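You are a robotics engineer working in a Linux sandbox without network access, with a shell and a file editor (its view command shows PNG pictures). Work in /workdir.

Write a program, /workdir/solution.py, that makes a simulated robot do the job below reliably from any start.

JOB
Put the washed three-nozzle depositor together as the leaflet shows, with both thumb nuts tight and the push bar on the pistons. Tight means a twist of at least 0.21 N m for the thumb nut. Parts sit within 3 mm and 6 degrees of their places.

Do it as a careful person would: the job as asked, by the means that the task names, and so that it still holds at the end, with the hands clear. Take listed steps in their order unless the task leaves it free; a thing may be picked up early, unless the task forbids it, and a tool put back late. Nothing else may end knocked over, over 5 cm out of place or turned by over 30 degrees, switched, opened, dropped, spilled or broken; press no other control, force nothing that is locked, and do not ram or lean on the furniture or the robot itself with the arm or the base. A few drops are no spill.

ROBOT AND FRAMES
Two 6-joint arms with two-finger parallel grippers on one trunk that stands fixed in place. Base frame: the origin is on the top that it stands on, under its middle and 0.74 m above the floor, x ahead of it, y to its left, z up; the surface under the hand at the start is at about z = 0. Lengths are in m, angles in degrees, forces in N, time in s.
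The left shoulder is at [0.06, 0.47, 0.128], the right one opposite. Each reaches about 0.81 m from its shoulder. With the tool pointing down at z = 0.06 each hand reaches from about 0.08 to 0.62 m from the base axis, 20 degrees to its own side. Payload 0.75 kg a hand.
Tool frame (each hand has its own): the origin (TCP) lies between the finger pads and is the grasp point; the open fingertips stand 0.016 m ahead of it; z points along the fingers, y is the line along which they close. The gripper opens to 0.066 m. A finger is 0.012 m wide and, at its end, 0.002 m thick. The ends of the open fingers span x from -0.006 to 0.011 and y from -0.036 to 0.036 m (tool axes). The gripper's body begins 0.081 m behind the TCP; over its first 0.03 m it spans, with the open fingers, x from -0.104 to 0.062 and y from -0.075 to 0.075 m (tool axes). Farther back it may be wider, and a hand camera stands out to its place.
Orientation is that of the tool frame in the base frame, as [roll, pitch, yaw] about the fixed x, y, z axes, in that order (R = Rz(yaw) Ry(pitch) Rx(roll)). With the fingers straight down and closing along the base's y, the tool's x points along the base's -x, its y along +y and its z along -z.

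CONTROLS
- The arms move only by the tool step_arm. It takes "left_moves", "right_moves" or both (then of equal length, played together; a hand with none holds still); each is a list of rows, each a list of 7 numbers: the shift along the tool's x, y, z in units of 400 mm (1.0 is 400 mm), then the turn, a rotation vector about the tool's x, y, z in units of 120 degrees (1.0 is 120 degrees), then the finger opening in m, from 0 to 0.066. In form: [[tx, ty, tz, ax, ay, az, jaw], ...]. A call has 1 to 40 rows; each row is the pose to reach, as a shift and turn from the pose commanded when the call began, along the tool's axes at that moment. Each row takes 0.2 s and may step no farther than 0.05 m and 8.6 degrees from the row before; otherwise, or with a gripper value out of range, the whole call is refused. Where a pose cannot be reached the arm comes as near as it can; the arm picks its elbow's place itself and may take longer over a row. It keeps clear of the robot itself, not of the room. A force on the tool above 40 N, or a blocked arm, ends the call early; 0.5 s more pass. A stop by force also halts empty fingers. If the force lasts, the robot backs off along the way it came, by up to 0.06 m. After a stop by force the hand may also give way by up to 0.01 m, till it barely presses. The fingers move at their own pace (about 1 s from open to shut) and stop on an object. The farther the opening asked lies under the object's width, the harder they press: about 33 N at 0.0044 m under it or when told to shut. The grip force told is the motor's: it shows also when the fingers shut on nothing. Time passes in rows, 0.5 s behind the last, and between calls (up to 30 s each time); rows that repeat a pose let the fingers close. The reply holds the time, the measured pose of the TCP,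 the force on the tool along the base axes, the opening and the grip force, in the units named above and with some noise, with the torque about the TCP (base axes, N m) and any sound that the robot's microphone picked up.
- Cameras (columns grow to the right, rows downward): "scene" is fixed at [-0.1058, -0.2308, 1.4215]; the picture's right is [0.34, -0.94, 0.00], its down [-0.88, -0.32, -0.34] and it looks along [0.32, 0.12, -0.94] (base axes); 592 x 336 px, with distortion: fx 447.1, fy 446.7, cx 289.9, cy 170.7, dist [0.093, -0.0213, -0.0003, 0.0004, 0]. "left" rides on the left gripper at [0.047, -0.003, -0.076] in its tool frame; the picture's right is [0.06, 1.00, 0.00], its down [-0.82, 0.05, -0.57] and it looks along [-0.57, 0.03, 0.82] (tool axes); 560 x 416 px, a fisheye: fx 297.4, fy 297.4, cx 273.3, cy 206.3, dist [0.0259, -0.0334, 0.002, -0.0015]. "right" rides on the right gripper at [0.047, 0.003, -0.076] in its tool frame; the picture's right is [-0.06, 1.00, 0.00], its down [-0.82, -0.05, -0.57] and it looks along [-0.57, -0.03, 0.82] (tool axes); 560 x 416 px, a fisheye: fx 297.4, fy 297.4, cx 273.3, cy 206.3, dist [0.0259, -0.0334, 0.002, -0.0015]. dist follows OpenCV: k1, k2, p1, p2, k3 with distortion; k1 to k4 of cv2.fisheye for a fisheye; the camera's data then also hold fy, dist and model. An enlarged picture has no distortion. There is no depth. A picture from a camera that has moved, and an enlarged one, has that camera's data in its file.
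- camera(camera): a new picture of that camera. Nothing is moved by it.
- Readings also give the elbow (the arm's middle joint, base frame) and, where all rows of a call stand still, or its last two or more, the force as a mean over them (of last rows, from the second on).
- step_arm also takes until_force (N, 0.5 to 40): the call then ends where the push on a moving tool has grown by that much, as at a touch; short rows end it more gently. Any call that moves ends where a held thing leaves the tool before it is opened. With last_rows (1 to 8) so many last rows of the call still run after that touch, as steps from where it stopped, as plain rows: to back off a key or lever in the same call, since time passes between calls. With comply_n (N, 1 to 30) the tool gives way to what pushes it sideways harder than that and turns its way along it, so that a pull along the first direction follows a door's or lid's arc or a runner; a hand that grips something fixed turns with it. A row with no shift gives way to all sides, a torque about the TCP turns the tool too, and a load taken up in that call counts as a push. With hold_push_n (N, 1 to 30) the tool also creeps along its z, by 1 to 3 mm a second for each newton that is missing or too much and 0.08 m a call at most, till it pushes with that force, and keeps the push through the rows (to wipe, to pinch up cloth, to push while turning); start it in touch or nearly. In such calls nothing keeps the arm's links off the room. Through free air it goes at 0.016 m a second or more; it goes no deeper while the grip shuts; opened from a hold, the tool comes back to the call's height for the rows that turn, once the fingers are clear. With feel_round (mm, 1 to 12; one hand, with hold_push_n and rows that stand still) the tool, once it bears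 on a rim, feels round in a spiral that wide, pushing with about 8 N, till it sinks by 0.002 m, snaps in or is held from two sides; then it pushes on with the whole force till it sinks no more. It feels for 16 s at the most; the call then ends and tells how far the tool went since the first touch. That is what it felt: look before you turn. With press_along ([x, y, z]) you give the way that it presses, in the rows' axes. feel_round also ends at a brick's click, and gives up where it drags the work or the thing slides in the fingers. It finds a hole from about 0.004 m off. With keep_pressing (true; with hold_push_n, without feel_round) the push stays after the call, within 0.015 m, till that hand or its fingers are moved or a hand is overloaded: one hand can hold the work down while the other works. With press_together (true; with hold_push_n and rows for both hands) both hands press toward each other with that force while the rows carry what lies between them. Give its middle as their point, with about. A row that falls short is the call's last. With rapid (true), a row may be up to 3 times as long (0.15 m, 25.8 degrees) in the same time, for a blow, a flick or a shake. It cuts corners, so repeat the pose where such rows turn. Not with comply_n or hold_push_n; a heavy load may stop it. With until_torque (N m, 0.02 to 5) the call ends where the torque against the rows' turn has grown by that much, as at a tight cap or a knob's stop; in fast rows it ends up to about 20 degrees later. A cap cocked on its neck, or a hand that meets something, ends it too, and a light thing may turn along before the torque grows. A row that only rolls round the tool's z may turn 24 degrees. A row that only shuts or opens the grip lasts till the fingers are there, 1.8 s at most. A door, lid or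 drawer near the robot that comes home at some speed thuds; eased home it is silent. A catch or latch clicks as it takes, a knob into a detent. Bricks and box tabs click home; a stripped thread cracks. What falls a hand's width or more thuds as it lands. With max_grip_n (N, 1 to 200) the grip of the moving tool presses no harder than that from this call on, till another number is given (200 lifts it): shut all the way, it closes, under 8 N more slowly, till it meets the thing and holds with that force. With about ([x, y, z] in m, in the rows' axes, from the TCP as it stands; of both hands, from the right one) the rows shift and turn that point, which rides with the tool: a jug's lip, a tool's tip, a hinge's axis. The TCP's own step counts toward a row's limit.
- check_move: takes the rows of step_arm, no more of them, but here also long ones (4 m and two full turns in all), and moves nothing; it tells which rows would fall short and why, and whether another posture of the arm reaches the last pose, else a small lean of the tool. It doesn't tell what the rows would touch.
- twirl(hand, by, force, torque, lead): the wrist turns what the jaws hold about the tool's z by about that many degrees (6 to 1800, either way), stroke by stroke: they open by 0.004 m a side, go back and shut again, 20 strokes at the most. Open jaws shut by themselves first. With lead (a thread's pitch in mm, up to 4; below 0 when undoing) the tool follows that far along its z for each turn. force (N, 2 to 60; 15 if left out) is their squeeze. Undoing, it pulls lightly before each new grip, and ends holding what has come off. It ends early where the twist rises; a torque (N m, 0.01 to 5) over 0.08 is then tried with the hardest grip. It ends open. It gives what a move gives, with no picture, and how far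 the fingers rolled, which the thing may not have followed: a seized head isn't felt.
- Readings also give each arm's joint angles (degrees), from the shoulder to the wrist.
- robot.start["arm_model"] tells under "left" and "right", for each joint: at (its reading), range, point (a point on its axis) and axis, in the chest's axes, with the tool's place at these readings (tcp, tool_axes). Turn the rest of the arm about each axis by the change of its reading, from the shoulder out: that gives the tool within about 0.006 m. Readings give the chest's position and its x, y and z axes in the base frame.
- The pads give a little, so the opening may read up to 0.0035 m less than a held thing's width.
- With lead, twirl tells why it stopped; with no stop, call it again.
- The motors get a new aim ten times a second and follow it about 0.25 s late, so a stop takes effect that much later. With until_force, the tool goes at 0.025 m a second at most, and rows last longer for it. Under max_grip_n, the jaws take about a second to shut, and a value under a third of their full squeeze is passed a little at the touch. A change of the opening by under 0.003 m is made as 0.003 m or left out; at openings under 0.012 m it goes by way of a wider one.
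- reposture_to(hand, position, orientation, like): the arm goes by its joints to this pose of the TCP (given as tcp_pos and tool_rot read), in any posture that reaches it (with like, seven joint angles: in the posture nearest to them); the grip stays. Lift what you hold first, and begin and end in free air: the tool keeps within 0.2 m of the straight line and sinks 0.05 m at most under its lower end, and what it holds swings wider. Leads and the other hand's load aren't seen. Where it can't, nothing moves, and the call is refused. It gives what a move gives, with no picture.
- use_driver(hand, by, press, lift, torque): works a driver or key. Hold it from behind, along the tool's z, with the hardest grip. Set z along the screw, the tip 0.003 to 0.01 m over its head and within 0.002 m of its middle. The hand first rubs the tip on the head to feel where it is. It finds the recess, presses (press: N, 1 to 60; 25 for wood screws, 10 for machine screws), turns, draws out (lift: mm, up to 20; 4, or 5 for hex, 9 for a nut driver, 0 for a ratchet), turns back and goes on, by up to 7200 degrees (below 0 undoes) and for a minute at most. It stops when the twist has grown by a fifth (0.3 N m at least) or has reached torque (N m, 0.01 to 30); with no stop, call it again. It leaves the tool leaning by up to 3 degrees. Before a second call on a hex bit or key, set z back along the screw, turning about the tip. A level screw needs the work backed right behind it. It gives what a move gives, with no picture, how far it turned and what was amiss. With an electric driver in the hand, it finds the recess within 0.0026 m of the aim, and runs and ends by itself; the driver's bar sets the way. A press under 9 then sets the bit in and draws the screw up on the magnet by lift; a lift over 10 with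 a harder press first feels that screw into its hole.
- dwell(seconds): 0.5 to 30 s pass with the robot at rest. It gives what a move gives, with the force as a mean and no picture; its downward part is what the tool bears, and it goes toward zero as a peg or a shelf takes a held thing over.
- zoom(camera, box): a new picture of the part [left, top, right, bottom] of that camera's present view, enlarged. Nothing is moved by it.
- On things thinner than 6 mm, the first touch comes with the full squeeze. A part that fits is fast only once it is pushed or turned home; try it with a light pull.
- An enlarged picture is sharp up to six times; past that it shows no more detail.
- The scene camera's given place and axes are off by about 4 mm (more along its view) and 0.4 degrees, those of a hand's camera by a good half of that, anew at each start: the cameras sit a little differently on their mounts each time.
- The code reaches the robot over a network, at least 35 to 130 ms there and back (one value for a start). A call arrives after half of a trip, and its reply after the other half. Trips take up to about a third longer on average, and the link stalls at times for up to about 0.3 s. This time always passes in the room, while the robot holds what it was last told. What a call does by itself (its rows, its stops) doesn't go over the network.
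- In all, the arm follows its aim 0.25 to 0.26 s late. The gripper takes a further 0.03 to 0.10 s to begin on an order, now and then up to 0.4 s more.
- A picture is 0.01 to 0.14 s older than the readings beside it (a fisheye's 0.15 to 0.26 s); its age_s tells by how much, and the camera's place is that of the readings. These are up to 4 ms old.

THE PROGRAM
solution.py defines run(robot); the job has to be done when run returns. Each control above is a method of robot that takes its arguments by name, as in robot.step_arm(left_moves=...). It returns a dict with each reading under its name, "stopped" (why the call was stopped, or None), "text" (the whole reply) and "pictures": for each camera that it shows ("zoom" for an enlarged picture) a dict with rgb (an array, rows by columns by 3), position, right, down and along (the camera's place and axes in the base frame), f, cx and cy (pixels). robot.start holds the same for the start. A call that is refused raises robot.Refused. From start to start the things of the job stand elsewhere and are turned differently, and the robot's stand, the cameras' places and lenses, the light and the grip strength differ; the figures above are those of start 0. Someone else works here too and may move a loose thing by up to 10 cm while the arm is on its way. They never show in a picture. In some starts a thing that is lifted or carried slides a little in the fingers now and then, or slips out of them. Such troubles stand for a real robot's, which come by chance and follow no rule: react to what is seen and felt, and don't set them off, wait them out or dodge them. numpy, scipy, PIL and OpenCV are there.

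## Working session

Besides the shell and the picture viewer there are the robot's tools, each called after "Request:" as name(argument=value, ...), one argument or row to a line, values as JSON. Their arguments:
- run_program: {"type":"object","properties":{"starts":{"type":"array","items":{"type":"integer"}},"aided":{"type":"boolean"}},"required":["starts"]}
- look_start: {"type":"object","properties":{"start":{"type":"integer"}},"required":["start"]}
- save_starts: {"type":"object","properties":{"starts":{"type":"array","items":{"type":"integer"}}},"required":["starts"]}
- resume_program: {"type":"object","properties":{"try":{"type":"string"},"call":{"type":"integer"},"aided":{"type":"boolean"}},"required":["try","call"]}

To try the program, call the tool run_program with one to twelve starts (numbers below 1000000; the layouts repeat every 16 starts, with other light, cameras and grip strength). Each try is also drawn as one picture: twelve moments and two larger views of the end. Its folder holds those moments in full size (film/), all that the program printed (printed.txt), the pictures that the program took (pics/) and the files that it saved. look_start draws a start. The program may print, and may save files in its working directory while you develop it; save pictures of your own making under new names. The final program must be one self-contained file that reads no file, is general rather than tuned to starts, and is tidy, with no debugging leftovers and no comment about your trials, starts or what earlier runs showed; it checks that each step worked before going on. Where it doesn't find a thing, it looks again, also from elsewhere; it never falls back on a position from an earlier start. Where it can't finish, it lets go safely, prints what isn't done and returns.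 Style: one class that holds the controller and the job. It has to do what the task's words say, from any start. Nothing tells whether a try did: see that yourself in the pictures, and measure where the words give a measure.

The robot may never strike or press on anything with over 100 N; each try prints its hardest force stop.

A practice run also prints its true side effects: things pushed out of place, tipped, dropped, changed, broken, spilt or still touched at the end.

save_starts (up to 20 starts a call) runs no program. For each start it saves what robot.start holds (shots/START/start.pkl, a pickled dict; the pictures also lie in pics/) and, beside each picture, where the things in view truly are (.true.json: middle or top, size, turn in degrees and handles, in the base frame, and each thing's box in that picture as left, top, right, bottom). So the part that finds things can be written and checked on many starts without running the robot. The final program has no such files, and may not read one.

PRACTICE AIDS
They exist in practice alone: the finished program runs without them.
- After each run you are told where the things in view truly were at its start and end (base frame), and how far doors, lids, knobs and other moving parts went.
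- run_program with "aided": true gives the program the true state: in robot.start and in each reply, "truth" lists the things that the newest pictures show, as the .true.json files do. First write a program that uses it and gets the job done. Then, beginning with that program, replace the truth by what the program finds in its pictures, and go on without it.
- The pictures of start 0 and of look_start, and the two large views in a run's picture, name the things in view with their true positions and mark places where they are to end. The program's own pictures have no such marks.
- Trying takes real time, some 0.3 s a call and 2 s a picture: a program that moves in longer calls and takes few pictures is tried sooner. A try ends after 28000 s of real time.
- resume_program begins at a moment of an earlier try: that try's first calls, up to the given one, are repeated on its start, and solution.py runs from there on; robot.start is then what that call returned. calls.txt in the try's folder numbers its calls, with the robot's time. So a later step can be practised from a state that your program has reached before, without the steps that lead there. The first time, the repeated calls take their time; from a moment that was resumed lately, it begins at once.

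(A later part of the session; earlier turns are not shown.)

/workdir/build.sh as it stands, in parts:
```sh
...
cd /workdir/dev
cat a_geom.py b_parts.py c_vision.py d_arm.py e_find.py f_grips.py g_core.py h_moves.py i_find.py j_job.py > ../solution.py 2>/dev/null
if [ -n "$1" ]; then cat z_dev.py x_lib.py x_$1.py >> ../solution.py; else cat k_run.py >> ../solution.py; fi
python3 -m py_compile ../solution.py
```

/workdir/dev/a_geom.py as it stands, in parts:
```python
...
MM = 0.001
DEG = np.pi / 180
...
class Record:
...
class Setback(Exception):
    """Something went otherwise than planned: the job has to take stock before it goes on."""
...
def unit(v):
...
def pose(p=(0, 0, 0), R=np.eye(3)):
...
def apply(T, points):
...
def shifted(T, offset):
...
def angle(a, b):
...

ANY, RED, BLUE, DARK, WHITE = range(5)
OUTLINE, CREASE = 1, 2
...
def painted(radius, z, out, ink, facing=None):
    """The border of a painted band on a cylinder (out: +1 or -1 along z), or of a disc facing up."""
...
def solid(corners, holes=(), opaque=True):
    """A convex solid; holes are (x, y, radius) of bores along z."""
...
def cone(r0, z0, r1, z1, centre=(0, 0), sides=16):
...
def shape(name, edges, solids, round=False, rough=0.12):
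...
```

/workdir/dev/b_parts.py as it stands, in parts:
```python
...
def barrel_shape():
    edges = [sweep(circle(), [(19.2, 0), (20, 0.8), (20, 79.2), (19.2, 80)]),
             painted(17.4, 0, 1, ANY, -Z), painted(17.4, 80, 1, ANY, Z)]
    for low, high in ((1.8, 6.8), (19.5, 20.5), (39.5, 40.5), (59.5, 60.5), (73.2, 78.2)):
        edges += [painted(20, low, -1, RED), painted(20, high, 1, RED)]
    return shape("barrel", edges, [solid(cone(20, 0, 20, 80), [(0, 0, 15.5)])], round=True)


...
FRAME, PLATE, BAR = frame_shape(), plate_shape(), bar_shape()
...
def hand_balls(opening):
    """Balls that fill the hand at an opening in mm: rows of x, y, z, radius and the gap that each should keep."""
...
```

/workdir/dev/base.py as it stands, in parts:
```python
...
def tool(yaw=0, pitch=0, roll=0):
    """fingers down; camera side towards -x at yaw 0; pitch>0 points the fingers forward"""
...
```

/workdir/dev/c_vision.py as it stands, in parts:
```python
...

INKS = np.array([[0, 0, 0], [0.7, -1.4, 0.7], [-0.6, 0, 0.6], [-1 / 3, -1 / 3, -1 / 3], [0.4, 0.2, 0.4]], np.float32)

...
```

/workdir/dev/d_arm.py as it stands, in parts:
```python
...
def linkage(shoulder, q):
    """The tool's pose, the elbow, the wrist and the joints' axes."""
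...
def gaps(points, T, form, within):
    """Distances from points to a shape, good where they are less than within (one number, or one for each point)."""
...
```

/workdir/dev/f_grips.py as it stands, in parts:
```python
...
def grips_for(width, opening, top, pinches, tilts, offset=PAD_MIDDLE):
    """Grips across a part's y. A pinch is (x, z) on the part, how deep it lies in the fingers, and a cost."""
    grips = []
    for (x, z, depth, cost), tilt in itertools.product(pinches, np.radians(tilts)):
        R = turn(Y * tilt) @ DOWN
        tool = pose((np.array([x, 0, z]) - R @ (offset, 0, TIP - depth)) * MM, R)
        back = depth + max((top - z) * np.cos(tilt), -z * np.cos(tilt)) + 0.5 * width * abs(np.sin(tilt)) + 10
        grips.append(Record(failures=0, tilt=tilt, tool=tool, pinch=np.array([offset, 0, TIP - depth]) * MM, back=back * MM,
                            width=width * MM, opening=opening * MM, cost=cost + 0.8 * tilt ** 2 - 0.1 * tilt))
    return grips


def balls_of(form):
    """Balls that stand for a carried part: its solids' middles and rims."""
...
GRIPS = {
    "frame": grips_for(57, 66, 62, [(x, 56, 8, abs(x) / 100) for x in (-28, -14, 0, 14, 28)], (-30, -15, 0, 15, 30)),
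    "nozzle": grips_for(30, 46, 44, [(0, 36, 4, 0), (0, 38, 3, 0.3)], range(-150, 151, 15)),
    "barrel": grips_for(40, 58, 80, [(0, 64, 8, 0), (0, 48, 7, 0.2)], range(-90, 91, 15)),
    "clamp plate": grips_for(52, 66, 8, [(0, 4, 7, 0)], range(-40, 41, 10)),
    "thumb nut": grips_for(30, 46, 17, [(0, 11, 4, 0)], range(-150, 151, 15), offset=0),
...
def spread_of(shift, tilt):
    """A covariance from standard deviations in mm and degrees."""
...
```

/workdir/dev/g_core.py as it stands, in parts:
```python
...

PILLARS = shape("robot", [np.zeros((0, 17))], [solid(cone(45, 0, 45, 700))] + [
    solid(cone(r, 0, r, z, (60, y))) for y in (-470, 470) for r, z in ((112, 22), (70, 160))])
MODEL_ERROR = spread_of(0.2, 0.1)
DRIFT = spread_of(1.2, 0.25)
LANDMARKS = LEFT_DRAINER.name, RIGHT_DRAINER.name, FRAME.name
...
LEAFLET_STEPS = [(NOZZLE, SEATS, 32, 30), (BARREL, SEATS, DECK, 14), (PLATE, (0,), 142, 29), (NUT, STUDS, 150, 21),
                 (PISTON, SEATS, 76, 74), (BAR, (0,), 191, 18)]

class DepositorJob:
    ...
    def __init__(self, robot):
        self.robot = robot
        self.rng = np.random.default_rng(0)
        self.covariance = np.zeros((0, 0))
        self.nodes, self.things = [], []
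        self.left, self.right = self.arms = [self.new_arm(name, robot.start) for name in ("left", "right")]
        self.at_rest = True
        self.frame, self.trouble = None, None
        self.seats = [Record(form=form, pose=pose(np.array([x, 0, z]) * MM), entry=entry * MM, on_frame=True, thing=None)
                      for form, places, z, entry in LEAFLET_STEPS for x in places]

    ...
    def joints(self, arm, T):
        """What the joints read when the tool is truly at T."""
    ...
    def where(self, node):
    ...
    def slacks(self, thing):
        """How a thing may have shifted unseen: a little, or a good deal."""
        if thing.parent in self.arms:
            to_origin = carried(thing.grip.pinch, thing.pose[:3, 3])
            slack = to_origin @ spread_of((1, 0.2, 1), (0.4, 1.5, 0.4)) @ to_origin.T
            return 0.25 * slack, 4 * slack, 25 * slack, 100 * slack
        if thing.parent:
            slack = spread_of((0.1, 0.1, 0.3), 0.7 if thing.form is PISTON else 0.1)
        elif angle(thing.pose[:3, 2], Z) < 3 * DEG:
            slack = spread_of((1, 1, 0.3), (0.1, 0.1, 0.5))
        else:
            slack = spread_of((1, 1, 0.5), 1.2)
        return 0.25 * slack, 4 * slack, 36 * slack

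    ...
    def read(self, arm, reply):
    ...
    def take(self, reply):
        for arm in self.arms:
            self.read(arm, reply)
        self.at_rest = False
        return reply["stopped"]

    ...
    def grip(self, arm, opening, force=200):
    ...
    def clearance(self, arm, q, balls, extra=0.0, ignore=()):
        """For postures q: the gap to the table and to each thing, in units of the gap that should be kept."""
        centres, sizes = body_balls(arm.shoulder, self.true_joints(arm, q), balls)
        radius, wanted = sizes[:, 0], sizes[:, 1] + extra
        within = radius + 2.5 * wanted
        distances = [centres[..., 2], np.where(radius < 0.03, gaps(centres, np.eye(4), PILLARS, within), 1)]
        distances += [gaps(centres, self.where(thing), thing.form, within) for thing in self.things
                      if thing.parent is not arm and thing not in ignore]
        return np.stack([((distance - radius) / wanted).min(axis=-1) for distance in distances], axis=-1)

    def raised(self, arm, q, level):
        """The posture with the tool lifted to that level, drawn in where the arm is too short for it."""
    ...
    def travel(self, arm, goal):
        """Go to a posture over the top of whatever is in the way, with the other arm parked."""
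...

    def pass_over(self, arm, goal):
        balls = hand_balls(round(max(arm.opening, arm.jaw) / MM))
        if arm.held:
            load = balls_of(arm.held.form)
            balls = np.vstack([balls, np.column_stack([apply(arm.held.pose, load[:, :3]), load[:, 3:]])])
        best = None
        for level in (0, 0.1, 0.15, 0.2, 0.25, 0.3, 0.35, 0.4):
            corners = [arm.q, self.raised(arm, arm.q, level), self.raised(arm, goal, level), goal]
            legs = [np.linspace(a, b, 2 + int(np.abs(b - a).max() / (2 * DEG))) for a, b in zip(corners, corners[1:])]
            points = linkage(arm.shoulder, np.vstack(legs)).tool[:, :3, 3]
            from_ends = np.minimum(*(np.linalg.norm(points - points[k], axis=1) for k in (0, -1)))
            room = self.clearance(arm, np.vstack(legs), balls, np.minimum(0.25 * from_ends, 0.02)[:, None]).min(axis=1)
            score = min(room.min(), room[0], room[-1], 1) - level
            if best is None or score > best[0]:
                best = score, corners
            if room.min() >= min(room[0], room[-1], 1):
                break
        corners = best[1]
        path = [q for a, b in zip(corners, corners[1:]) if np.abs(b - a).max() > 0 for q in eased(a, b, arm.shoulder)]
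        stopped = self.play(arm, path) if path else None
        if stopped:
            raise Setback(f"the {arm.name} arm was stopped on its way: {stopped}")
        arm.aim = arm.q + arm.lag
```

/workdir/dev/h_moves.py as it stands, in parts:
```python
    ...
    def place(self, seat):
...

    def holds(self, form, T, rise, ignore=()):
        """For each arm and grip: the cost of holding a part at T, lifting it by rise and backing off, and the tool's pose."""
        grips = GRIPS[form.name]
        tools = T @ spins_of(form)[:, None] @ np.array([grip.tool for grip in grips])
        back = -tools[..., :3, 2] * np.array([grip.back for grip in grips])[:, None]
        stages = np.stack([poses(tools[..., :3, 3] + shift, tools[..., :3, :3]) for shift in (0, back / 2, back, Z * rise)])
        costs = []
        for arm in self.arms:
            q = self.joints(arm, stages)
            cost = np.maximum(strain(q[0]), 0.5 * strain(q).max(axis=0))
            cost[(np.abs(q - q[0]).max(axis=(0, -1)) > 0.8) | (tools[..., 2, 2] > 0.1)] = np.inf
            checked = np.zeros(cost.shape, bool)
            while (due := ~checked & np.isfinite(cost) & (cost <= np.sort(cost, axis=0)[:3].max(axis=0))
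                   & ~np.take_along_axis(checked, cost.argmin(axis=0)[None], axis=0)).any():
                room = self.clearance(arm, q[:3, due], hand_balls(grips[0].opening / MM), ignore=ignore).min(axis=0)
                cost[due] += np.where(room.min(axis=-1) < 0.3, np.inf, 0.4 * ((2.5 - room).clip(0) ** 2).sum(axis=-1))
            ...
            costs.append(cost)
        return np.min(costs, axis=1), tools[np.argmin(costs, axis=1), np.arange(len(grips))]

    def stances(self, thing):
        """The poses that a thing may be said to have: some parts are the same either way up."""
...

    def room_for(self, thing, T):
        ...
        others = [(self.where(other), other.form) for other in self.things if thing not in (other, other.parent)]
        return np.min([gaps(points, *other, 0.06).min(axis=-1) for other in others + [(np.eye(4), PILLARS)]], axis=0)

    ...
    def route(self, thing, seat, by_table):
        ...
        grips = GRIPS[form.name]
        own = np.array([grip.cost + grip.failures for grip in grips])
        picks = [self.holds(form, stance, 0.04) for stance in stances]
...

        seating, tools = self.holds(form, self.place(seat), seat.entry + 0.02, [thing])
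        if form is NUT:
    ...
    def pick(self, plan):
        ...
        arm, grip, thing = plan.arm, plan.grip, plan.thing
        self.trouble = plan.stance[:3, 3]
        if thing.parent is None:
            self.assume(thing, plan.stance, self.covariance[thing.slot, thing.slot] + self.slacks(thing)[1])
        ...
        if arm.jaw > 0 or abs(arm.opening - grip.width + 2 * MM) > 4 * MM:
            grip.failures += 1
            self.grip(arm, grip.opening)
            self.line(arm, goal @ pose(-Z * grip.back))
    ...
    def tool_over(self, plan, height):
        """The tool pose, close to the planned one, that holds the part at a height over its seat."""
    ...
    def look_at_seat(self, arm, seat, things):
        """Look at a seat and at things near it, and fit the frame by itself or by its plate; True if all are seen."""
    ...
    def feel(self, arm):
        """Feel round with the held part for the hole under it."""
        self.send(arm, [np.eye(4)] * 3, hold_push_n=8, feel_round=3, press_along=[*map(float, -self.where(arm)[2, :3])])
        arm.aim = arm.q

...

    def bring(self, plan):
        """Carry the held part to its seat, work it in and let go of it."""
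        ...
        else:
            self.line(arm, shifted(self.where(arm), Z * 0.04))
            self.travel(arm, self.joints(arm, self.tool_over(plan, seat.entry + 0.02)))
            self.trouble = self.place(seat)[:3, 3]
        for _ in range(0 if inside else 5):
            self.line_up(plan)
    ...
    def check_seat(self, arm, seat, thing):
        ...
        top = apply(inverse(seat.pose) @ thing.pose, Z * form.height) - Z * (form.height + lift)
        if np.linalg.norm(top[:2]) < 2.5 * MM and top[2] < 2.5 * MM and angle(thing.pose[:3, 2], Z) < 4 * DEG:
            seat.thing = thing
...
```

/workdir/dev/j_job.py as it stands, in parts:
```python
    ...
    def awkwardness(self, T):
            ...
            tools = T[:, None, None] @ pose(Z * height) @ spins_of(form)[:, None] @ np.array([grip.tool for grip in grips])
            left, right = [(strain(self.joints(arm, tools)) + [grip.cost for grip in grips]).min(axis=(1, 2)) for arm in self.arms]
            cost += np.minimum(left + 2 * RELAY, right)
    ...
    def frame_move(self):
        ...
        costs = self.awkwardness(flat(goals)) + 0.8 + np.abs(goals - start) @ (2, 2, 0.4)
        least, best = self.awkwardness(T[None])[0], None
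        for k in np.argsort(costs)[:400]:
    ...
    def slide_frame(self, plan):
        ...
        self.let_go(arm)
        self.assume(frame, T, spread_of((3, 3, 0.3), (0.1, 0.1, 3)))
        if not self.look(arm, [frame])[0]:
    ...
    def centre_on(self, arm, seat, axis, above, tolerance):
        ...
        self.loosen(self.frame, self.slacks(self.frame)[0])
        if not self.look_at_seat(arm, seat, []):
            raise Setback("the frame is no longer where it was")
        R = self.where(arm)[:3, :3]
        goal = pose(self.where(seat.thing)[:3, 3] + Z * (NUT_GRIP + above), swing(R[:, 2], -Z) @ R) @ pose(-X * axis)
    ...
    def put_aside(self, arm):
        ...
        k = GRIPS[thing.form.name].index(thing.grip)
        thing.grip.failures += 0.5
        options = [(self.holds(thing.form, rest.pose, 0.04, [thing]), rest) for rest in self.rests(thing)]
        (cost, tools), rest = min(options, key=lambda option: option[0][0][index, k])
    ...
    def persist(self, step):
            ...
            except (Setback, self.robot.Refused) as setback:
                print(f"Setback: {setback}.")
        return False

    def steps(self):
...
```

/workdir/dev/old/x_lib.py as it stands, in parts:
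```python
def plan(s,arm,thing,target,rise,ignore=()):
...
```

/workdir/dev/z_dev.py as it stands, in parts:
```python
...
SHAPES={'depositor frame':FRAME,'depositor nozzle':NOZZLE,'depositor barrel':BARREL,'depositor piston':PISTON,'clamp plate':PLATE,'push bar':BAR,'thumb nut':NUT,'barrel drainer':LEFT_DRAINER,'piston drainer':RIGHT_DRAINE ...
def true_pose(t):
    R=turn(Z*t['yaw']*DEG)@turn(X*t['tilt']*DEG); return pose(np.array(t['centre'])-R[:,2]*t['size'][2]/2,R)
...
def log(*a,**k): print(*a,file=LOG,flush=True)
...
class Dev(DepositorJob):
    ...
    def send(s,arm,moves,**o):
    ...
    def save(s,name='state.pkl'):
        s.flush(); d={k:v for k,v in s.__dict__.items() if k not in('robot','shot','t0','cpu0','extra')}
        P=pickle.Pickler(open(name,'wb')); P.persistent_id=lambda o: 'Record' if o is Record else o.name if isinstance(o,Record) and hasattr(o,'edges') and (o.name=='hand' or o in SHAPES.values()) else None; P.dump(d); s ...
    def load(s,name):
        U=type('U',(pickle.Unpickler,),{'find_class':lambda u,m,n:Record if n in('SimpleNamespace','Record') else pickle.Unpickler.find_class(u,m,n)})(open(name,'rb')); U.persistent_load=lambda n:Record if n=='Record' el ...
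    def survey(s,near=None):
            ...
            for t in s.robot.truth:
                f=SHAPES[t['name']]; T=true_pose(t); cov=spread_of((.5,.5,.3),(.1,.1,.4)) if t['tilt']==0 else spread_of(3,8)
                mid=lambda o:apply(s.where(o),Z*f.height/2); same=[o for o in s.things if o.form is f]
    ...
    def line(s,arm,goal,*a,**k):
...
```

View /workdir/pics/s.png

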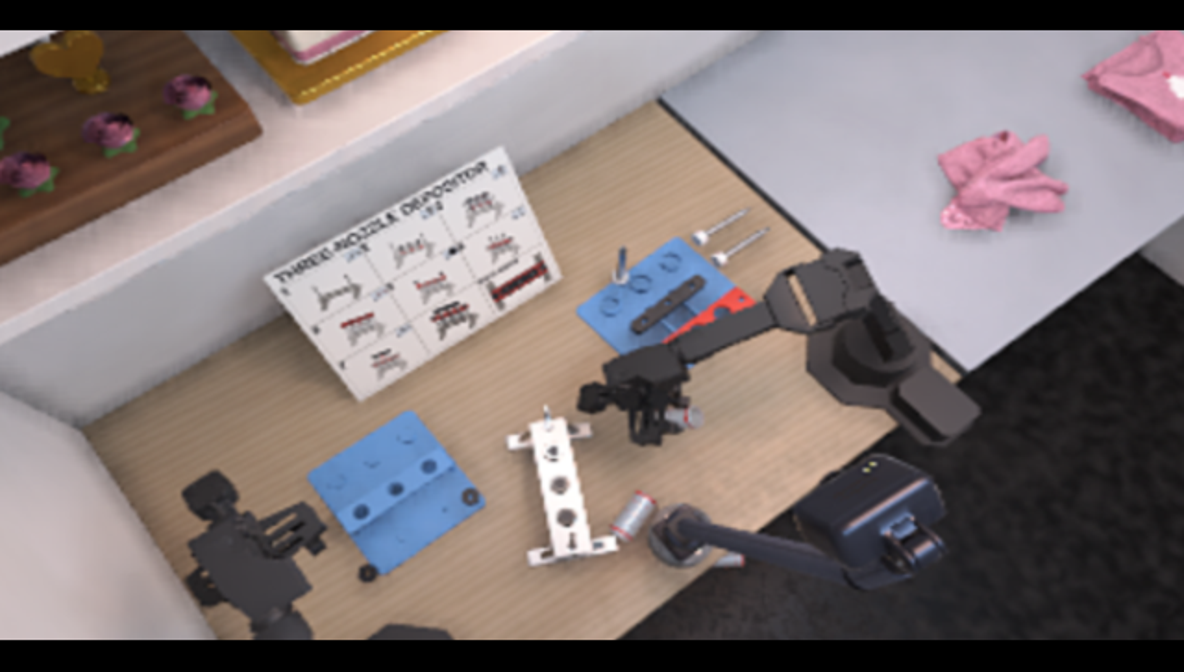

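```bash
cd /workdir && python3 - <<'E'
def sub(p,*pairs):
    s=open(p).read()
    for a,b in zip(pairs[::2],pairs[1::2]):
        assert s.count(a)==1,(p,a,s.count(a)); s=s.replace(a,b)
    open(p,'w').write(s)
open('/workdir/dev/sub.py','w').write('''def sub(p,*pairs):
    p='/workdir/dev/'+p; s=open(p).read()
    for a,b in zip(pairs[::2],pairs[1::2]):
        if isinstance(a,tuple): i=s.index(a[0]); a=s[i:s.index(a[1],i)]
        assert s.count(a)==1,(p,a,s.count(a)); s=s.replace(a,b)
    open(p,'w').write(s)
''')
exec(open('/workdir/dev/sub.py').read())
sub('a_geom.py','DARK, WHITE = range','DARK, BAND = range')
sub('b_parts.py','painted(17.4, 0, 1, ANY, -Z), painted(17.4, 80, 1, ANY, Z)','painted(15.5, 0, 1, ANY, -Z), painted(15.5, 80, 1, ANY, Z)',
 '[painted(20, low, -1, RED), painted(20, high, 1, RED)]','[painted(20, low, -1, BAND), painted(20, high, 1, BAND)]','[(0, 0, 15.5)]','[(0, 0, 17)]')
sub('c_vision.py','[0.4, 0.2, 0.4]]','[0.1, -1.1, 0.1]]')
sub('f_grips.py','Record(failures=0, tilt','Record(tilt')
sub('g_core.py',('PILLARS = shape','MODEL_ERROR ='),'''MAST = shape("mast", [np.zeros((0, 17))], [solid(cone(45, 0, 45, 30)), solid(cone(32, 0, 32, 700))])
BASES = shape("bases", [np.zeros((0, 17))], [solid(cone(r, 0, r, z, (60, y))) for y in (-470, 470) for r, z in ((112, 22), (70, 160))])
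''',
'(BAR, (0,), 191, 18)','(BAR, (0,), 190, 19)',
'self.frame, self.trouble = None, None','self.frame, self.trouble, self.tried, self.mishaps = None, None, None, []',
'on_frame=True, thing=None)','on_frame=True, thing=None, tries=0)',
'''        elif angle(thing.pose[:3, 2], Z) < 3 * DEG:
''','''        elif thing.form.name in LANDMARKS:
            slack = spread_of((1, 1, 0), (0, 0, 0.5))
        elif angle(thing.pose[:3, 2], Z) < 3 * DEG:
''',
'''        self.at_rest = False
        return reply["stopped"]''','''        self.at_rest = False
        return reply["stopped"] or ("out of reach" if "out of reach" in reply["text"] else None)''',
'''[centres[..., 2], np.where(radius < 0.03, gaps(centres, np.eye(4), PILLARS, within), 1)]''',
'''[centres[..., 2], gaps(centres, np.eye(4), MAST, within), np.where(radius < 0.03, gaps(centres, np.eye(4), BASES, within), 1)]''',
('    def pass_over(','        path = [q for a, b in zip(corners'),'''    def bulk(self, arm):
        """The balls of a hand and of what it holds."""
        balls = hand_balls(round(max(arm.opening, arm.jaw) / MM))
        if not arm.held:
            return balls
        load = balls_of(arm.held.form)
        return np.vstack([balls, np.column_stack([apply(arm.held.pose, load[:, :3]), load[:, 3:]])])

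    def pass_over(self, arm, goal):
        best = None
        for level in (0, 0.1, 0.15, 0.2, 0.25, 0.3, 0.35, 0.4):
            corners = [arm.q, self.raised(arm, arm.q, level), self.raised(arm, goal, level), goal]
            way = np.vstack([np.linspace(a, b, 2 + int(np.abs(b - a).max() / DEG)) for a, b in zip(corners, corners[1:])])
            points = linkage(arm.shoulder, way).tool[:, :3, 3]
            from_ends = np.linalg.norm(points - points[[0, -1], None], axis=2)
            room = self.clearance(arm, way, self.bulk(arm), np.minimum(0.25 * from_ends.min(axis=0), 0.02)[:, None]).min(axis=1)
            lack = (np.minimum((room[[0, -1], None].clip(max=1) + from_ends / 0.04).min(axis=0) - 0.1, 1) - room).max()
            if best is None or lack + level < best[0]:
                best = lack + level, corners
            if lack <= 0:
                break
        corners = best[1]
''')
sub('h_moves.py','''def holds(self, form, T, rise, ignore=()):''','''def holds(self, form, T, rise, ignore=(), extra=0.0):''',
'for shift in (0, back / 2, back, Z * rise)])','for shift in (0, back / 2, back, Z * rise / 2, Z * rise)])',
'q[:3, due], hand_balls(grips[0].opening / MM), ignore=ignore)','q[:, due], hand_balls(grips[0].opening / MM), extra, ignore)',
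'''        return np.min(costs, axis=1), tools''','''        return np.min(costs, axis=1) + self.bad_luck(grips, T), tools''',
'''    def stances(''','''    def bad_luck(self, grips, T):
        """A cost for the grips with which something has gone wrong near that place."""
        failed = [grip for grip, place in self.mishaps if np.linalg.norm((place - T[:3, 3])[:2]) < 0.04]
        return 0.6 * np.array([failed.count(grip) for grip in grips])

    def stances(''',
'[(np.eye(4), PILLARS)]','[(np.eye(4), MAST), (np.eye(4), BASES)]',
'grip.cost + grip.failures for grip in grips','grip.cost for grip in grips',
'seat.entry + 0.02, [thing])','seat.entry + 0.02, [thing], 2 * MM)',
'''        self.trouble = plan.stance[:3, 3]
''','''        self.trouble, self.tried = plan.stance[:3, 3], grip
''',
'''            grip.failures += 1
''','',
('''        self.send(arm, [np.eye(4)] * 3, hold_push_n''','''        arm.aim = arm.q'''),'''        here = self.where(arm)
        above, below = linkage(arm.shoulder, self.joints(arm, np.stack([here, shifted(here, -0.03 * Z)]))).tool
        down = unit(below[:3, 3] - above[:3, 3]) @ linkage(arm.shoulder, arm.aim).tool[:3, :3]
        self.send(arm, [np.eye(4)] * 3, hold_push_n=8, feel_round=3, press_along=[*map(float, down)])
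''',
'''    def bring(self''','''    def carry_over(self, plan):
        """Take the held part to just over its seat, first looking from above the frame whether that is still there."""
        arm, seat = plan.arm, plan.seat
        self.line(arm, shifted(self.where(arm), Z * 0.04))
        goal, balls = self.tool_over(plan, seat.entry + 0.02), self.bulk(arm)
        top = max(apply(self.where(thing), thing.form.corners)[:, 2].max() for thing in self.things if self.frame in (thing, thing.parent))
        rise = top + 0.01 - (apply(goal, balls[:, :3])[:, 2] - balls[:, 3]).min()
        if seat.on_frame and rise > 0.01:
            self.travel(arm, self.raised(arm, self.joints(arm, goal), goal[2, 3] + rise))
            self.check_frame(arm, seat)
        self.travel(arm, self.joints(arm, self.tool_over(plan, seat.entry + 0.02)))
        self.trouble = self.place(seat)[:3, 3]

    def check_frame(self, arm, seat):
        self.trouble = self.place(seat)[:3, 3]
        if not self.look_at_seat(arm, seat, []):
            raise Setback("the frame is no longer where it was")

    def bring(self''',
('''            self.line(arm, shifted(self.where(arm), Z * 0.04))
            self.travel(arm, self.joints(arm, self.tool_over(plan, seat.entry + 0.02)))
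''','''        for _ in range(0 if inside'''),'''            self.carry_over(plan)
''',
'''        if np.linalg.norm(top[:2]) < 2.5 * MM and top[2] < 2.5 * MM and angle''','''        seat.tries += 1
        if max(np.linalg.norm(top[:2]), top[2]) < min(2 + 0.5 * seat.tries, 4.5) * MM and angle''')
sub('j_job.py','[grip.cost + grip.failures for grip in grips]','own',
'''        least, best = self.awk''','''        own = self.bad_luck(grips, T) + [grip.cost for grip in grips]
        least, best = self.awk''',
'''        if not self.look_at_seat(arm, seat, []):
            raise Setback("the frame is no longer where it was")
''','''        self.check_frame(arm, seat)
''',
'''        thing.grip.failures += 0.5
''','',
'''                print(f"Setback: {setback}.")
''','''                print(f"Setback: {setback}.")
                self.mishaps.append((self.tried, self.trouble))
''',
'spread_of((3, 3, 0.3), (0.1, 0.1, 3))','spread_of((3, 3, 0.1), (0.03, 0.03, 3))')
sub('h_moves.py','for grip, place in self.mishaps if np','for grip, place in self.mishaps if grip and np')
sub('z_dev.py',"cov=spread_of((.5,.5,.3),(.1,.1,.4))","cov=spread_of((.5,.5,.1),(.03,.03,.4))",
"P.persistent_id=lambda o: 'Record' if o is Record else","P.persistent_id=lambda o: 'Record' if o is Record else GRIPID[id(o)] if id(o) in GRIPID else",
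"U.persistent_load=lambda n:Record if n=='Record' else","U.persistent_load=lambda n:Record if n=='Record' else GRIPS[n[0]][n[1]] if isinstance(n,tuple) else",
"def true_pose","GRIPID={id(g):(n,k) for n in GRIPS for k,g in enumerate(GRIPS[n])}\ndef true_pose")
E
./build.sh all && (python3 dev/plan_check.py 0 1 2 3 4 5 6 7 > /tmp/a.txt &  python3 dev/plan_check.py 8 9 10 11 12 13 14 15 > /tmp/b.txt; wait; cat /tmp/a.txt /tmp/b.txt | sed 's/noz0:[^ ]* //g; s/awk.*//; s/n16 frame//' | paste - - | sed 's/\s\+/ /g')
```

```text
0: [243. 35.] 156 bar0:l0=0.0 bar0:l0=0.0 bar0:l0=0.0 pla0:r20=0.2 nut43:l15=1.2 nut0:l15=1.4 pis0:r45=0.6 pis95:r45=1.3 pis95:r90=5.3>T[10. -8.] pis96:r45=1.2 bar0:r30=0.3 30s
1: [242. 25.] -92 bar0:l-15=0.1 bar90:l30=0.5 bar90:l30=0.7 pla0:r-10=0.2 nut0:l0=1.6>T[12. 5.] nut0:r0=0.1 nut0:l0=0.4 pis0:r45=0.6 pis0:r-30=0.3 pis95:l60=2.6 bar0:r-20=0.2 23s
2: [253. 25.] -76 bar0:l-15=0.1 bar0:l0=0.0 bar90:l30=1.3 pla0:r10=0.2 nut0:l0=1.6>T[12. 0.] nut0:r0=0.1 nut10:l0=0.6 pis0:r-30=0.6 pis0:r-30=0.3 pis95:r45=1.3 bar0:r20=0.3 21s
3: [319. 38.] -64 bar0:l-15=0.1 bar0:l0=0.0 bar0:l0=0.0 pla0:r30=0.4 nut0:l15=2.5>T[12. 5.] nut0:r0=0.9 nut11:l15=1.3 pis0:r45=0.6 pis0:r-30=0.5 pis95:r60=1.6 bar0:r40=0.6 18s
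4: [287. -5.] 174 bar0:l0=0.0 bar0:l0=0.0 bar90:l30=0.8 pla0:r20=0.2 nut0:l0=0.9 nut46:l0=1.1 pis0:r45=0.6 pis0:r-30=0.3 pis0:r-30=0.3 bar0:r30=0.3 12s
5: [277. 25.] 157 bar90:l30=0.6 bar90:l-60=1.6 bar90:l45=2.7 pla0:r30=0.3 nut10:l0=0.4 nut0:l0=0.6 pis0:r45=0.6 pis0:r-30=0.4 pis0:r-30=0.3 bar0:r40=0.5 16s
6: [282. 24.] -29 bar0:l0=0.0 bar0:l15=0.1 bar52:l45=0.7 pla0:r20=0.2 nut11:l0=0.3 nut0:l0=0.7 pis0:r45=0.6 pis0:r-30=0.3 pis95:r60=1.6 bar0:r30=0.3 13s
7: [233. 14.] 6 bar0:l0=0.0 bar90:l30=0.5 bar90:l30=0.7 pla0:r20=0.2 nut0:l0=0.5 nut10:l0=0.4 pis0:r45=0.6 pis0:r-30=0.3 pis0:r-15=0.2 bar0:r20=0.3 13s
8: [339. 53.] -158 bar0:l0=0.0 bar42:l15=0.1 bar90:l30=0.4 pla0:r20=0.2 nut0:l0=0.3 nut41:l30=2.8>T[10. 13.] nut0:l0=0.3 pis0:l-45=0.6 pis0:r-30=0.3 pis0:r-30=0.3 bar0:r30=0.3 24s
9: [235. 48.] 164 bar0:l15=0.1 bar60:l15=0.2 bar90:l60=1.1 pla0:r20=0.2 nut0:l0=0.2 nut44:l0=1.0 pis0:r45=0.6 pis95:r45=1.4 pis95:r-90=3.1 bar0:r30=0.3 14s
10: [242. 29.] 34 bar0:l0=0.0 bar0:l0=0.0 bar90:l45=1.3 pla0:r20=0.2 nut0:l0=0.7 nut11:l15=1.9 pis0:r45=0.6 pis0:r-30=0.3 pis95:r-90=3.0 bar0:r20=0.2 15s
11: [227. 29.] -27 bar0:l-15=0.1 bar90:l30=0.5 bar90:l30=0.8 pla0:r-10=0.1 nut0:l15=1.8 nut0:l0=0.8 pis0:r-30=0.3 pis95:r60=1.8 pis95:r45=1.9 bar0:r20=0.2 23s
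12: [226. 46.] 173 bar0:l0=0.0 bar0:l0=0.0 bar0:l15=0.1 pla0:r20=0.2 nut0:l0=0.4 nut38:l15=2.2 pis95:r45=1.4 pis95:r60=1.6 pis95:l45=1.8 bar0:r30=0.3 15s
13: [339. 49.] -172 bar0:l0=0.0 bar0:l15=0.1 bar90:l60=1.0 pla0:r30=0.3 nut38:l0=0.3 nut47:l-15=2.1 pis45:r-45=0.7 pis0:r45=0.6 pis51:r60=1.1 bar0:r40=0.5 17s
14: [287. 36.] -169 bar90:l45=0.7 bar90:l30=0.9 bar90:l60=1.0 pla0:r20=0.2 nut0:l0=0.3 nut0:l0=0.6 pis0:l-45=0.6 pis0:r-30=0.3 pis0:r-30=0.3 bar0:r30=0.3 15s
15: [325. 23.] -18 bar90:r30=0.6 bar90:l60=1.3 bar90:l45=1.7 pla0:r-10=0.1 nut0:l15=1.8 nut11:l0=0.5 pis0:r-30=0.3 pis95:r45=1.6 pis95:r45=1.3 bar0:r20=0.2 28s
```

Request:
run_program(
  starts=[15,9,0,13],
  aided=true,
)

```text
start 15: the program ran to its end; ended at 1203 s after 832 calls; force stops 0; side effects: none; picture: runs/027_start15/film.png
truly, at the start (base frame, m): depositor frame middle [0.325, 0.023, 0.086], turned -18.0 degrees; depositor nozzle middle [0.328, 0.362, 0.04], turned -90.0 degrees; depositor barrel middle [0.502, 0.369, 0.019], turned 88.0 degrees; depositor piston middle [0.421, -0.463, 0.011], turned -2.0 degrees; depositor nozzle middle [0.328, 0.3, 0.04], turned -90.0 degrees; depositor barrel middle [0.504, 0.295, 0.019], turned -88.0 degrees; depositor piston middle [0.445, -0.23, 0.074], turned -55.0 degrees; depositor nozzle middle [0.328, 0.239, 0.04], turned -90.0 degrees; depositor barrel middle [0.437, 0.139, 0.019], turned 11.0 degrees; depositor piston middle [0.364, -0.459, 0.011], turned 23.0 degrees; clamp plate middle [0.268, -0.25, 0.024], turned -90.0 degrees; push bar middle [0.344, -0.25, 0.027], turned -90.0 degrees; thumb nut middle [0.246, 0.41, 0.01], turned 80.0 degrees; thumb nut middle [0.253, 0.216, 0.017], turned -37.0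 degrees; piston drainer middle [0.34, -0.25, 0.01], turned -90.0 degrees; barrel drainer middle [0.34, 0.3, 0.024], turned -90.0 degrees
truly, at the end (base frame, m): depositor frame middle [0.202, 0.012, 0.086], turned -69.0 degrees; depositor nozzle middle [0.181, 0.064, 0.054], turned -160.0 degrees; depositor barrel middle [0.181, 0.063, 0.102], turned -128.0 degrees; depositor piston middle [0.202, 0.012, 0.142], turned -118.0 degrees; depositor nozzle middle [0.202, 0.012, 0.054], turned -94.0 degrees; depositor barrel middle [0.202, 0.012, 0.102], turned -24.0 degrees; depositor piston middle [0.181, 0.064, 0.142], turned -4.0 degrees; depositor nozzle middle [0.222, -0.04, 0.054], turned -127.0 degrees; depositor barrel middle [0.222, -0.039, 0.102], turned -11.0 degrees; depositor piston middle [0.223, -0.039, 0.142], turned -31.0 degrees; clamp plate middle [0.202, 0.012, 0.146], turned 111.0 degrees; push bar middle [0.202, 0.012, 0.197], turned 112.0 degrees; thumb nut middle [0.165, 0.107, 0.158], turned 43.0 degrees; thumb nut middle [0.238, -0.083, 0.158], turned -161.0 degrees; barrel drainer middle [0.34, 0.3, 0.024], turned -90.0 degrees; piston drainer middle [0.34, -0.25, 0.01], turned -90.0 degrees
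Setback: the piston is no longer where it was.
Setback: the piston is no longer where it was.
Setback: the piston is no longer where it was.
Setback: the piston is no longer where it was.
Setback: the piston is no longer where it was.
The depositor is put together.

start 9: the program ran to its end; ended at 397 s after 267 calls; force stops 0; side effects: none; picture: runs/027_start9/film.png
truly, at the start (base frame, m): depositor frame middle [0.235, 0.048, 0.086], turned 164.0 degrees; depositor nozzle middle [0.319, 0.373, 0.04], turned -92.0 degrees; depositor barrel middle [0.168, 0.346, 0.02], turned -95.0 degrees; depositor piston middle [0.536, -0.326, 0.011], turned 92.0 degrees; depositor nozzle middle [0.317, 0.311, 0.04], turned -92.0 degrees; depositor barrel middle [0.249, 0.41, 0.048], turned 100.0 degrees; depositor piston middle [0.408, -0.452, 0.011], turned -16.0 degrees; depositor nozzle middle [0.315, 0.25, 0.04], turned -92.0 degrees; depositor barrel middle [0.489, 0.223, 0.037], turned -153.0 degrees; depositor piston middle [0.411, -0.312, 0.074], turned -87.0 degrees; clamp plate middle [0.263, -0.248, 0.024], turned -87.0 degrees; push bar middle [0.339, -0.243, 0.027], turned -87.0 degrees; thumb nut middle [0.447, 0.29, 0.012], turned 105.0 degrees; thumb nut middle [0.227, 0.19, 0.009], turned 24.0 degrees; depositor leaflet middle [0.604, 0.036, 0.133], turned -92.0 degrees; barrel drainer middle [0.329, 0.311, 0.024], turned -92.0 degrees
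truly, at the end (base frame, m): depositor frame middle [0.252, 0.035, 0.086], turned -151.0 degrees; depositor nozzle middle [0.301, 0.062, 0.054], turned 117.0 degrees; depositor barrel middle [0.168, 0.346, 0.02], turned -95.0 degrees; depositor piston middle [0.536, -0.326, 0.011], turned 92.0 degrees; depositor nozzle middle [0.252, 0.035, 0.054], turned -103.0 degrees; depositor barrel middle [0.204, 0.008, 0.102], turned -36.0 degrees; depositor piston middle [0.408, -0.452, 0.011], turned -16.0 degrees; depositor nozzle middle [0.204, 0.008, 0.054], turned -62.0 degrees; depositor barrel middle [0.489, 0.223, 0.037], turned -153.0 degrees; depositor piston middle [0.411, -0.312, 0.074], turned -87.0 degrees; clamp plate middle [0.263, -0.248, 0.024], turned -87.0 degrees; push bar middle [0.339, -0.243, 0.027], turned -87.0 degrees; thumb nut middle [0.447, 0.29, 0.011], turned 106.0 degrees; thumb nut middle [0.227, 0.19, 0.009], turned 24.0 degrees; barrel drainer middle [0.327, 0.311, 0.024], turned -92.0 degrees; piston drainer middle [0.335, -0.243, 0.01], turned -87.0 degrees
Setback: the barrel is no longer where it was.
Setback: the barrel is no longer where it was.
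Setback: the barrel is no longer where it was.
Setback: the barrel is no longer where it was.
Setback: the barrel is no longer where it was.
Setback: the barrel is no longer where it was.
Setback: the barrel is no longer where it was.
Setback: the barrel is no longer where it was.
Not done: the barrels, the clamp plate, the thumb nuts, running down the first nut, running down the second nut, snugging the second nut, tightening the first nut, tightening the second nut, the pistons, the push bar.

start 0: the program ran to its end; ended at 1265 s after 875 calls; force stops 0; side effects: none; picture: runs/027_start0/film.png
truly, at the start (base frame, m): depositor frame middle [0.243, 0.035, 0.086], turned 156.0 degrees; depositor nozzle middle [0.334, 0.368, 0.04], turned -86.0 degrees; depositor barrel middle [0.285, 0.257, 0.048], turned 100.0 degrees; depositor piston middle [0.382, -0.46, 0.011], turned 5.0 degrees; depositor nozzle middle [0.338, 0.306, 0.04], turned -86.0 degrees; depositor barrel middle [0.418, 0.311, 0.048], turned -87.0 degrees; depositor piston middle [0.441, -0.294, 0.074], turned 95.0 degrees; depositor nozzle middle [0.342, 0.245, 0.04], turned -86.0 degrees; depositor barrel middle [0.422, 0.244, 0.048], turned -87.0 degrees; depositor piston middle [0.525, -0.153, 0.011], turned 86.0 degrees; clamp plate middle [0.267, -0.25, 0.024], turned -88.0 degrees; push bar middle [0.343, -0.248, 0.027], turned -88.0 degrees; thumb nut middle [0.21, 0.362, 0.009], turned -14.0 degrees; thumb nut middle [0.247, 0.193, 0.012], turned -28.0 degrees; depositor leaflet middle [0.597, 0.069, 0.133], turned -89.0 degrees; piston drainer middle [0.339, -0.248, 0.01], turned -88.0 degrees
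truly, at the end (base frame, m): depositor frame middle [0.277, 0.04, 0.086], turned -149.0 degrees; depositor nozzle middle [0.277, 0.04, 0.054], turned -114.0 degrees; depositor barrel middle [0.278, 0.04, 0.102], turned 158.0 degrees; depositor piston middle [0.277, 0.039, 0.142], turned 178.0 degrees; depositor nozzle middle [0.229, 0.01, 0.054], turned -53.0 degrees; depositor barrel middle [0.325, 0.069, 0.102], turned -55.0 degrees; depositor piston middle [0.325, 0.069, 0.142], turned 53.0 degrees; depositor nozzle middle [0.325, 0.069, 0.054], turned -159.0 degrees; depositor barrel middle [0.23, 0.01, 0.102], turned -175.0 degrees; depositor piston middle [0.229, 0.01, 0.142], turned 61.0 degrees; clamp plate middle [0.277, 0.039, 0.146], turned 31.0 degrees; push bar middle [0.277, 0.039, 0.197], turned 31.0 degrees; thumb nut middle [0.364, 0.093, 0.158], turned -142.0 degrees; thumb nut middle [0.19, -0.013, 0.158], turned 156.0 degrees; barrel drainer middle [0.349, 0.308, 0.024], turned -86.0 degrees; piston drainer middle [0.339, -0.248, 0.01], turned -88.0 degrees
Setback: the piston or its place can't be made out.
Setback: the right arm was stopped on its way: out of reach.
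Setback: the piston is no longer where it was.
The depositor is put together.

start 13: the program ran to its end; ended at 753 s after 508 calls; force stops 0; side effects: none; picture: runs/027_start13/film.png
truly, at the start (base frame, m): depositor frame middle [0.339, 0.049, 0.086], turned -172.0 degrees; depositor nozzle middle [0.328, 0.362, 0.04], turned -90.0 degrees; depositor barrel middle [0.445, 0.369, 0.048], turned -143.0 degrees; depositor piston middle [0.51, -0.181, 0.055], turned 164.0 degrees; depositor nozzle middle [0.328, 0.3, 0.04], turned -90.0 degrees; depositor barrel middle [0.235, 0.318, 0.048], turned 138.0 degrees; depositor piston middle [0.505, -0.128, 0.052], turned 83.0 degrees; depositor nozzle middle [0.328, 0.239, 0.04], turned -90.0 degrees; depositor barrel middle [0.325, 0.156, 0.02], turned -5.0 degrees; depositor piston middle [0.444, -0.294, 0.074], turned -172.0 degrees; clamp plate middle [0.268, -0.25, 0.024], turned -90.0 degrees; push bar middle [0.344, -0.25, 0.027], turned -90.0 degrees; thumb nut middle [0.255, 0.408, 0.012], turned 58.0 degrees; thumb nut middle [0.461, 0.263, 0.011], turned 169.0 degrees; piston drainer middle [0.34, -0.25, 0.01], turned -90.0 degrees; barrel drainer middle [0.34, 0.3, 0.024], turned -90.0 degrees
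truly, at the end (base frame, m): 
Setback: the thumb nut won't go into its place.
Setback: the thumb nut is no longer where it was.
Setback: the left arm was stopped on its way: stopped in row 17 (left hand): the arm was blocked; the commanded pose is now the measured one.
Setback: the left arm was stopped on its way: stopped in row 21 (left hand): the arm was blocked (forearm on something outside); the commanded pose is now the measured one.
Setback: the left arm was stopped on its way: stopped in row 20 (left hand): the arm was blocked (forearm on something outside); the commanded pose is now the measured one.
Setback: a thumb nut is out of reach.
Setback: a thumb nut is out of reach.
Setback: a thumb nut is missing.
Not done: the thumb nuts, running down the first nut, running down the second nut, snugging the second nut, tightening the first nut, tightening the second nut, the pistons, the push bar.
```

```bash
cd /workdir; cat > lg.sh <<'E'
#!/bin/bash
# lg.sh RUN from to [v]: short log between two call numbers
awk -v a=${2:-0} -v b=${3:-99999} '{ if (match($0,/\[[0-9]+[] ]/)) n=substr($0,RSTART+1,RLENGTH-2)+0; if ($1=="view") n=$2+0; if (n>=a && n<=b) print }' /workdir/runs/$1*/log.txt | ( [ -n "$4" ] && cat || grep -v '^  view' ) | sed 's/true \[/T[/; s/  */ /g; s/ r[0-9]* c[0-9]*\]/]/; s/; the commanded pose is now the measured one//' | grep -v "^ \['" | cut -c1-${W:-260}
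E
chmod +x lg.sh; for r in 027_start15 027_start9 027_start0 027_start13; do echo == $r; ./lg.sh $r | grep -B2 -A0 'SETBACK\|SEAT False' | grep -v '^--' | cut -c1-200 | head -24; done
```

```text
== 027_start15
[679 t953] SEAT True piston est [201.65 11.68 141.86] tilt 0.5 yaw -68.8 T[0.202, 0.012, 0.142] tilt 1 yaw -118.0
[679 t953] PICK piston right tilt 45 z 96 cost 0.96 from [ 338.31 -398.48 16.75] 95 to [221.54 -40.47 75.97] 
[682 t964] SETBACK Setback('the piston is no longer where it was')
[688 t972] PICK piston right tilt 60 z 96 cost 1.42 from [ 338.31 -398.48 16.75] 95 to [221.33 -40.45 75.97] 
[691 t979] SETBACK Setback('the piston is no longer where it was')
[700 t997] picked False 0.0336
[700 t997] PICK piston right tilt -75 z 36 cost 6.50 from [ 358.86 -389.03 11.5 ] 97 to [ 425. -450. 0.] TABLE 0
[703 t1017] SETBACK Setback('the piston is no longer where it was')
[709 t1026] PICK piston right tilt -60 z 96 cost 2.01 from [ 338.31 -398.48 16.75] 95 to [221.2 -40.36 75.97] 
[712 t1032] SETBACK Setback('the piston is no longer where it was')
[718 t1041] PICK piston right tilt 45 z 96 cost 1.89 from [ 338.31 -398.48 16.75] 95 to [221.16 -40.31 75.96] 
[721 t1049] SETBACK Setback('the piston is no longer where it was')
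== 027_start9
[197 t246] SEAT True barrel est [202.69 5.26 102. ] tilt 0.0 yaw -150.3 T[0.204, 0.008, 0.102] tilt 0 yaw -36.0
[197 t246] PICK barrel left tilt 15 z 64 cost 0.23 from [504.73 192.13 17. ] 60 to [251.34 33. 62. ] 
[200 t256] SETBACK Setback('the barrel is no longer where it was')
[206 t266] PICK barrel left tilt -15 z 64 cost 0.30 from [504.73 192.13 17. ] 60 to [251.39 32.61 62.02] 
[210 t279] SETBACK Setback('the barrel is no longer where it was')
[216 t288] PICK barrel left tilt 30 z 64 cost 0.32 from [504.73 192.13 17. ] 60 to [251.49 32.5 62.03] 
[219 t295] SETBACK Setback('the barrel is no longer where it was')
[225 t304] PICK barrel left tilt 0 z 64 cost 0.40 from [504.73 192.13 17. ] 60 to [251.76 32.99 62.05] 
[228 t314] SETBACK Setback('the barrel is no longer where it was')
[234 t324] PICK barrel left tilt -30 z 64 cost 0.44 from [504.73 192.13 17. ] 60 to [251.9 33.25 62.05] 
[238 t337] SETBACK Setback('the barrel is no longer where it was')
[244 t345] PICK barrel left tilt 15 z 48 cost 0.44 from [504.73 192.13 17. ] 60 to [251.83 33.21 62.06] 
[247 t352] SETBACK Setback('the barrel is no longer where it was')
[253 t362] PICK barrel left tilt -15 z 48 cost 0.50 from [504.73 192.13 17. ] 60 to [251.9 33.38 62.07] 
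[257 t376] SETBACK Setback('the barrel is no longer where it was')
[263 t385] PICK barrel left tilt 0 z 48 cost 0.62 from [504.73 192.13 17. ] 60 to [251.82 33.32 62.09] 
[266 t392] SETBACK Setback('the barrel is no longer where it was')
== 027_start0
(-0.7 -0.3 15.7|3) (-0.6 -0.0 14.3|4) (-0.8 0.5 14.2|9) (-1.7 1.9 13.9|20) [246 t302] lowered 13.9 elbow 69
 [247] step_arm: the left tool went since the first touch: [0.0024, -0.0029, -0.0132] | stopped in row 3 (left hand): it sank and bears again, or is held from two sides
[251 t314] SEAT False barrel est [276.05 37.14 102.05] tilt 1.4 yaw -154.3 T[0.278, 0.038, 0.102] tilt 0 yaw 138.0
[711 t942] PICK piston right tilt 90 z 36 cost 5.74 from [ 459.53 -156.18 15.47] 95 to [103.55 -78.55 17.99] TABLE 135
[718 t974] picked True 0.0125
[722 t982] SETBACK Setback("the piston or its place can't be made out")
(-0.7 -0.8 0.5|5) (2.5 0.6 0.1|7) (3.3 1.6 -0.5|14) [763 t1074] lowered -3.2 elbow 123
[767 t1077] PICK piston right tilt 45 z 36 cost 3.12 from [101.9 -76.93 13.12] 97 to [ 100. -100. 0.] TABLE 0
[770 t1098] SETBACK Setback('the piston is no longer where it was')
== 027_start13
(0.9 -0.8 21.6|12) (0.8 -0.8 21.6|13) (-0.3 -0.7 21.4|5) (-0.9 -0.4 21.4|21) [355 t453] lowered 21.4 elbow 45
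(-0.4 0.4 22.3|6) (0.1 0.5 21.8|6) (-0.4 1.6 21.7|-4) (-0.3 1.6 21.7|10) [371 t482] lowered 21.7 elbow 45
[373 t500] SETBACK Setback("the thumb nut won't go into its place")
(0.5 0.2 3.5|14) (0.6 -0.8 3.7|16) (0.7 -1.0 3.7|7) (0.9 -1.1 3.5|10) [408 t561] lowered 3.5 elbow 62
[412 t564] PICK thumb nut left tilt 0 z 11 cost 0.67 from [149.22 -95.79 -1.22] 1 to [141.42 98.42 149.98] 
[415 t568] SETBACK Setback('the thumb nut is no longer where it was')
[422 t583] PICK thumb nut left tilt 30 z 11 cost 3.23 from [425.72 440.14 10.91] 81 to [425. 0. 0.] TABLE 0
 [424] step_arm: the left forearm leant on something, up to 23 N | head pan, tilt: [14.0, 59.5] | stops so far: 1 | stopped in row 17 (left hand): the arm was blocked
[424 t597] SETBACK Setback('the left arm was stopped on its way: stopped in row 17 (left hand): the arm was blocked')
[430 t606] PICK thumb nut left tilt 15 z 11 cost 1.21 from [425.75 441.88 9.63] 73 to [141.66 98.77 149.97] 
 [431] step_arm: the left forearm leant on something, up to 35 N | head pan, tilt: [14.0, 59.5] | hardest press of base, trunk or arm so far: 33 N | stops so far: 2 | stopped in row 21 (left hand): th
[431 t611] SETBACK Setback('the left arm was stopped on its way: stopped in row 21 (left hand): the arm was blocked (forearm on something outside)')
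[437 t619] PICK thumb nut left tilt 45 z 11 cost 2.66 from [425.67 438.64 12.65] 88 to [425. 450. 0.] TABLE 0
 [438] step_arm: the left forearm leant on something, up to 13 N | head pan, tilt: [14.0, 59.5] | hardest press of base, trunk or arm so far: 33 N | stops so far: 3 | stopped in row 20 (left hand): th
[438 t631] SETBACK Setback('the left arm was stopped on its way: stopped in row 20 (left hand): the arm was blocked (forearm on something outside)')
[478 t705] picked True 0.0284
(-0.6 0.8 4.5|5) (0.1 -0.1 1.1|4) (-0.3 -0.7 -1.5|8) (-0.3 0.3 -1.8|14) [490 t722] lowered -1.8 elbow 126
[494 t727] SETBACK Setback('a thumb nut is out of reach')
[500 t737] SETBACK Setback('a thumb nut is out of reach')
[507 t750] SETBACK Setback('a thumb nut is missing')
```

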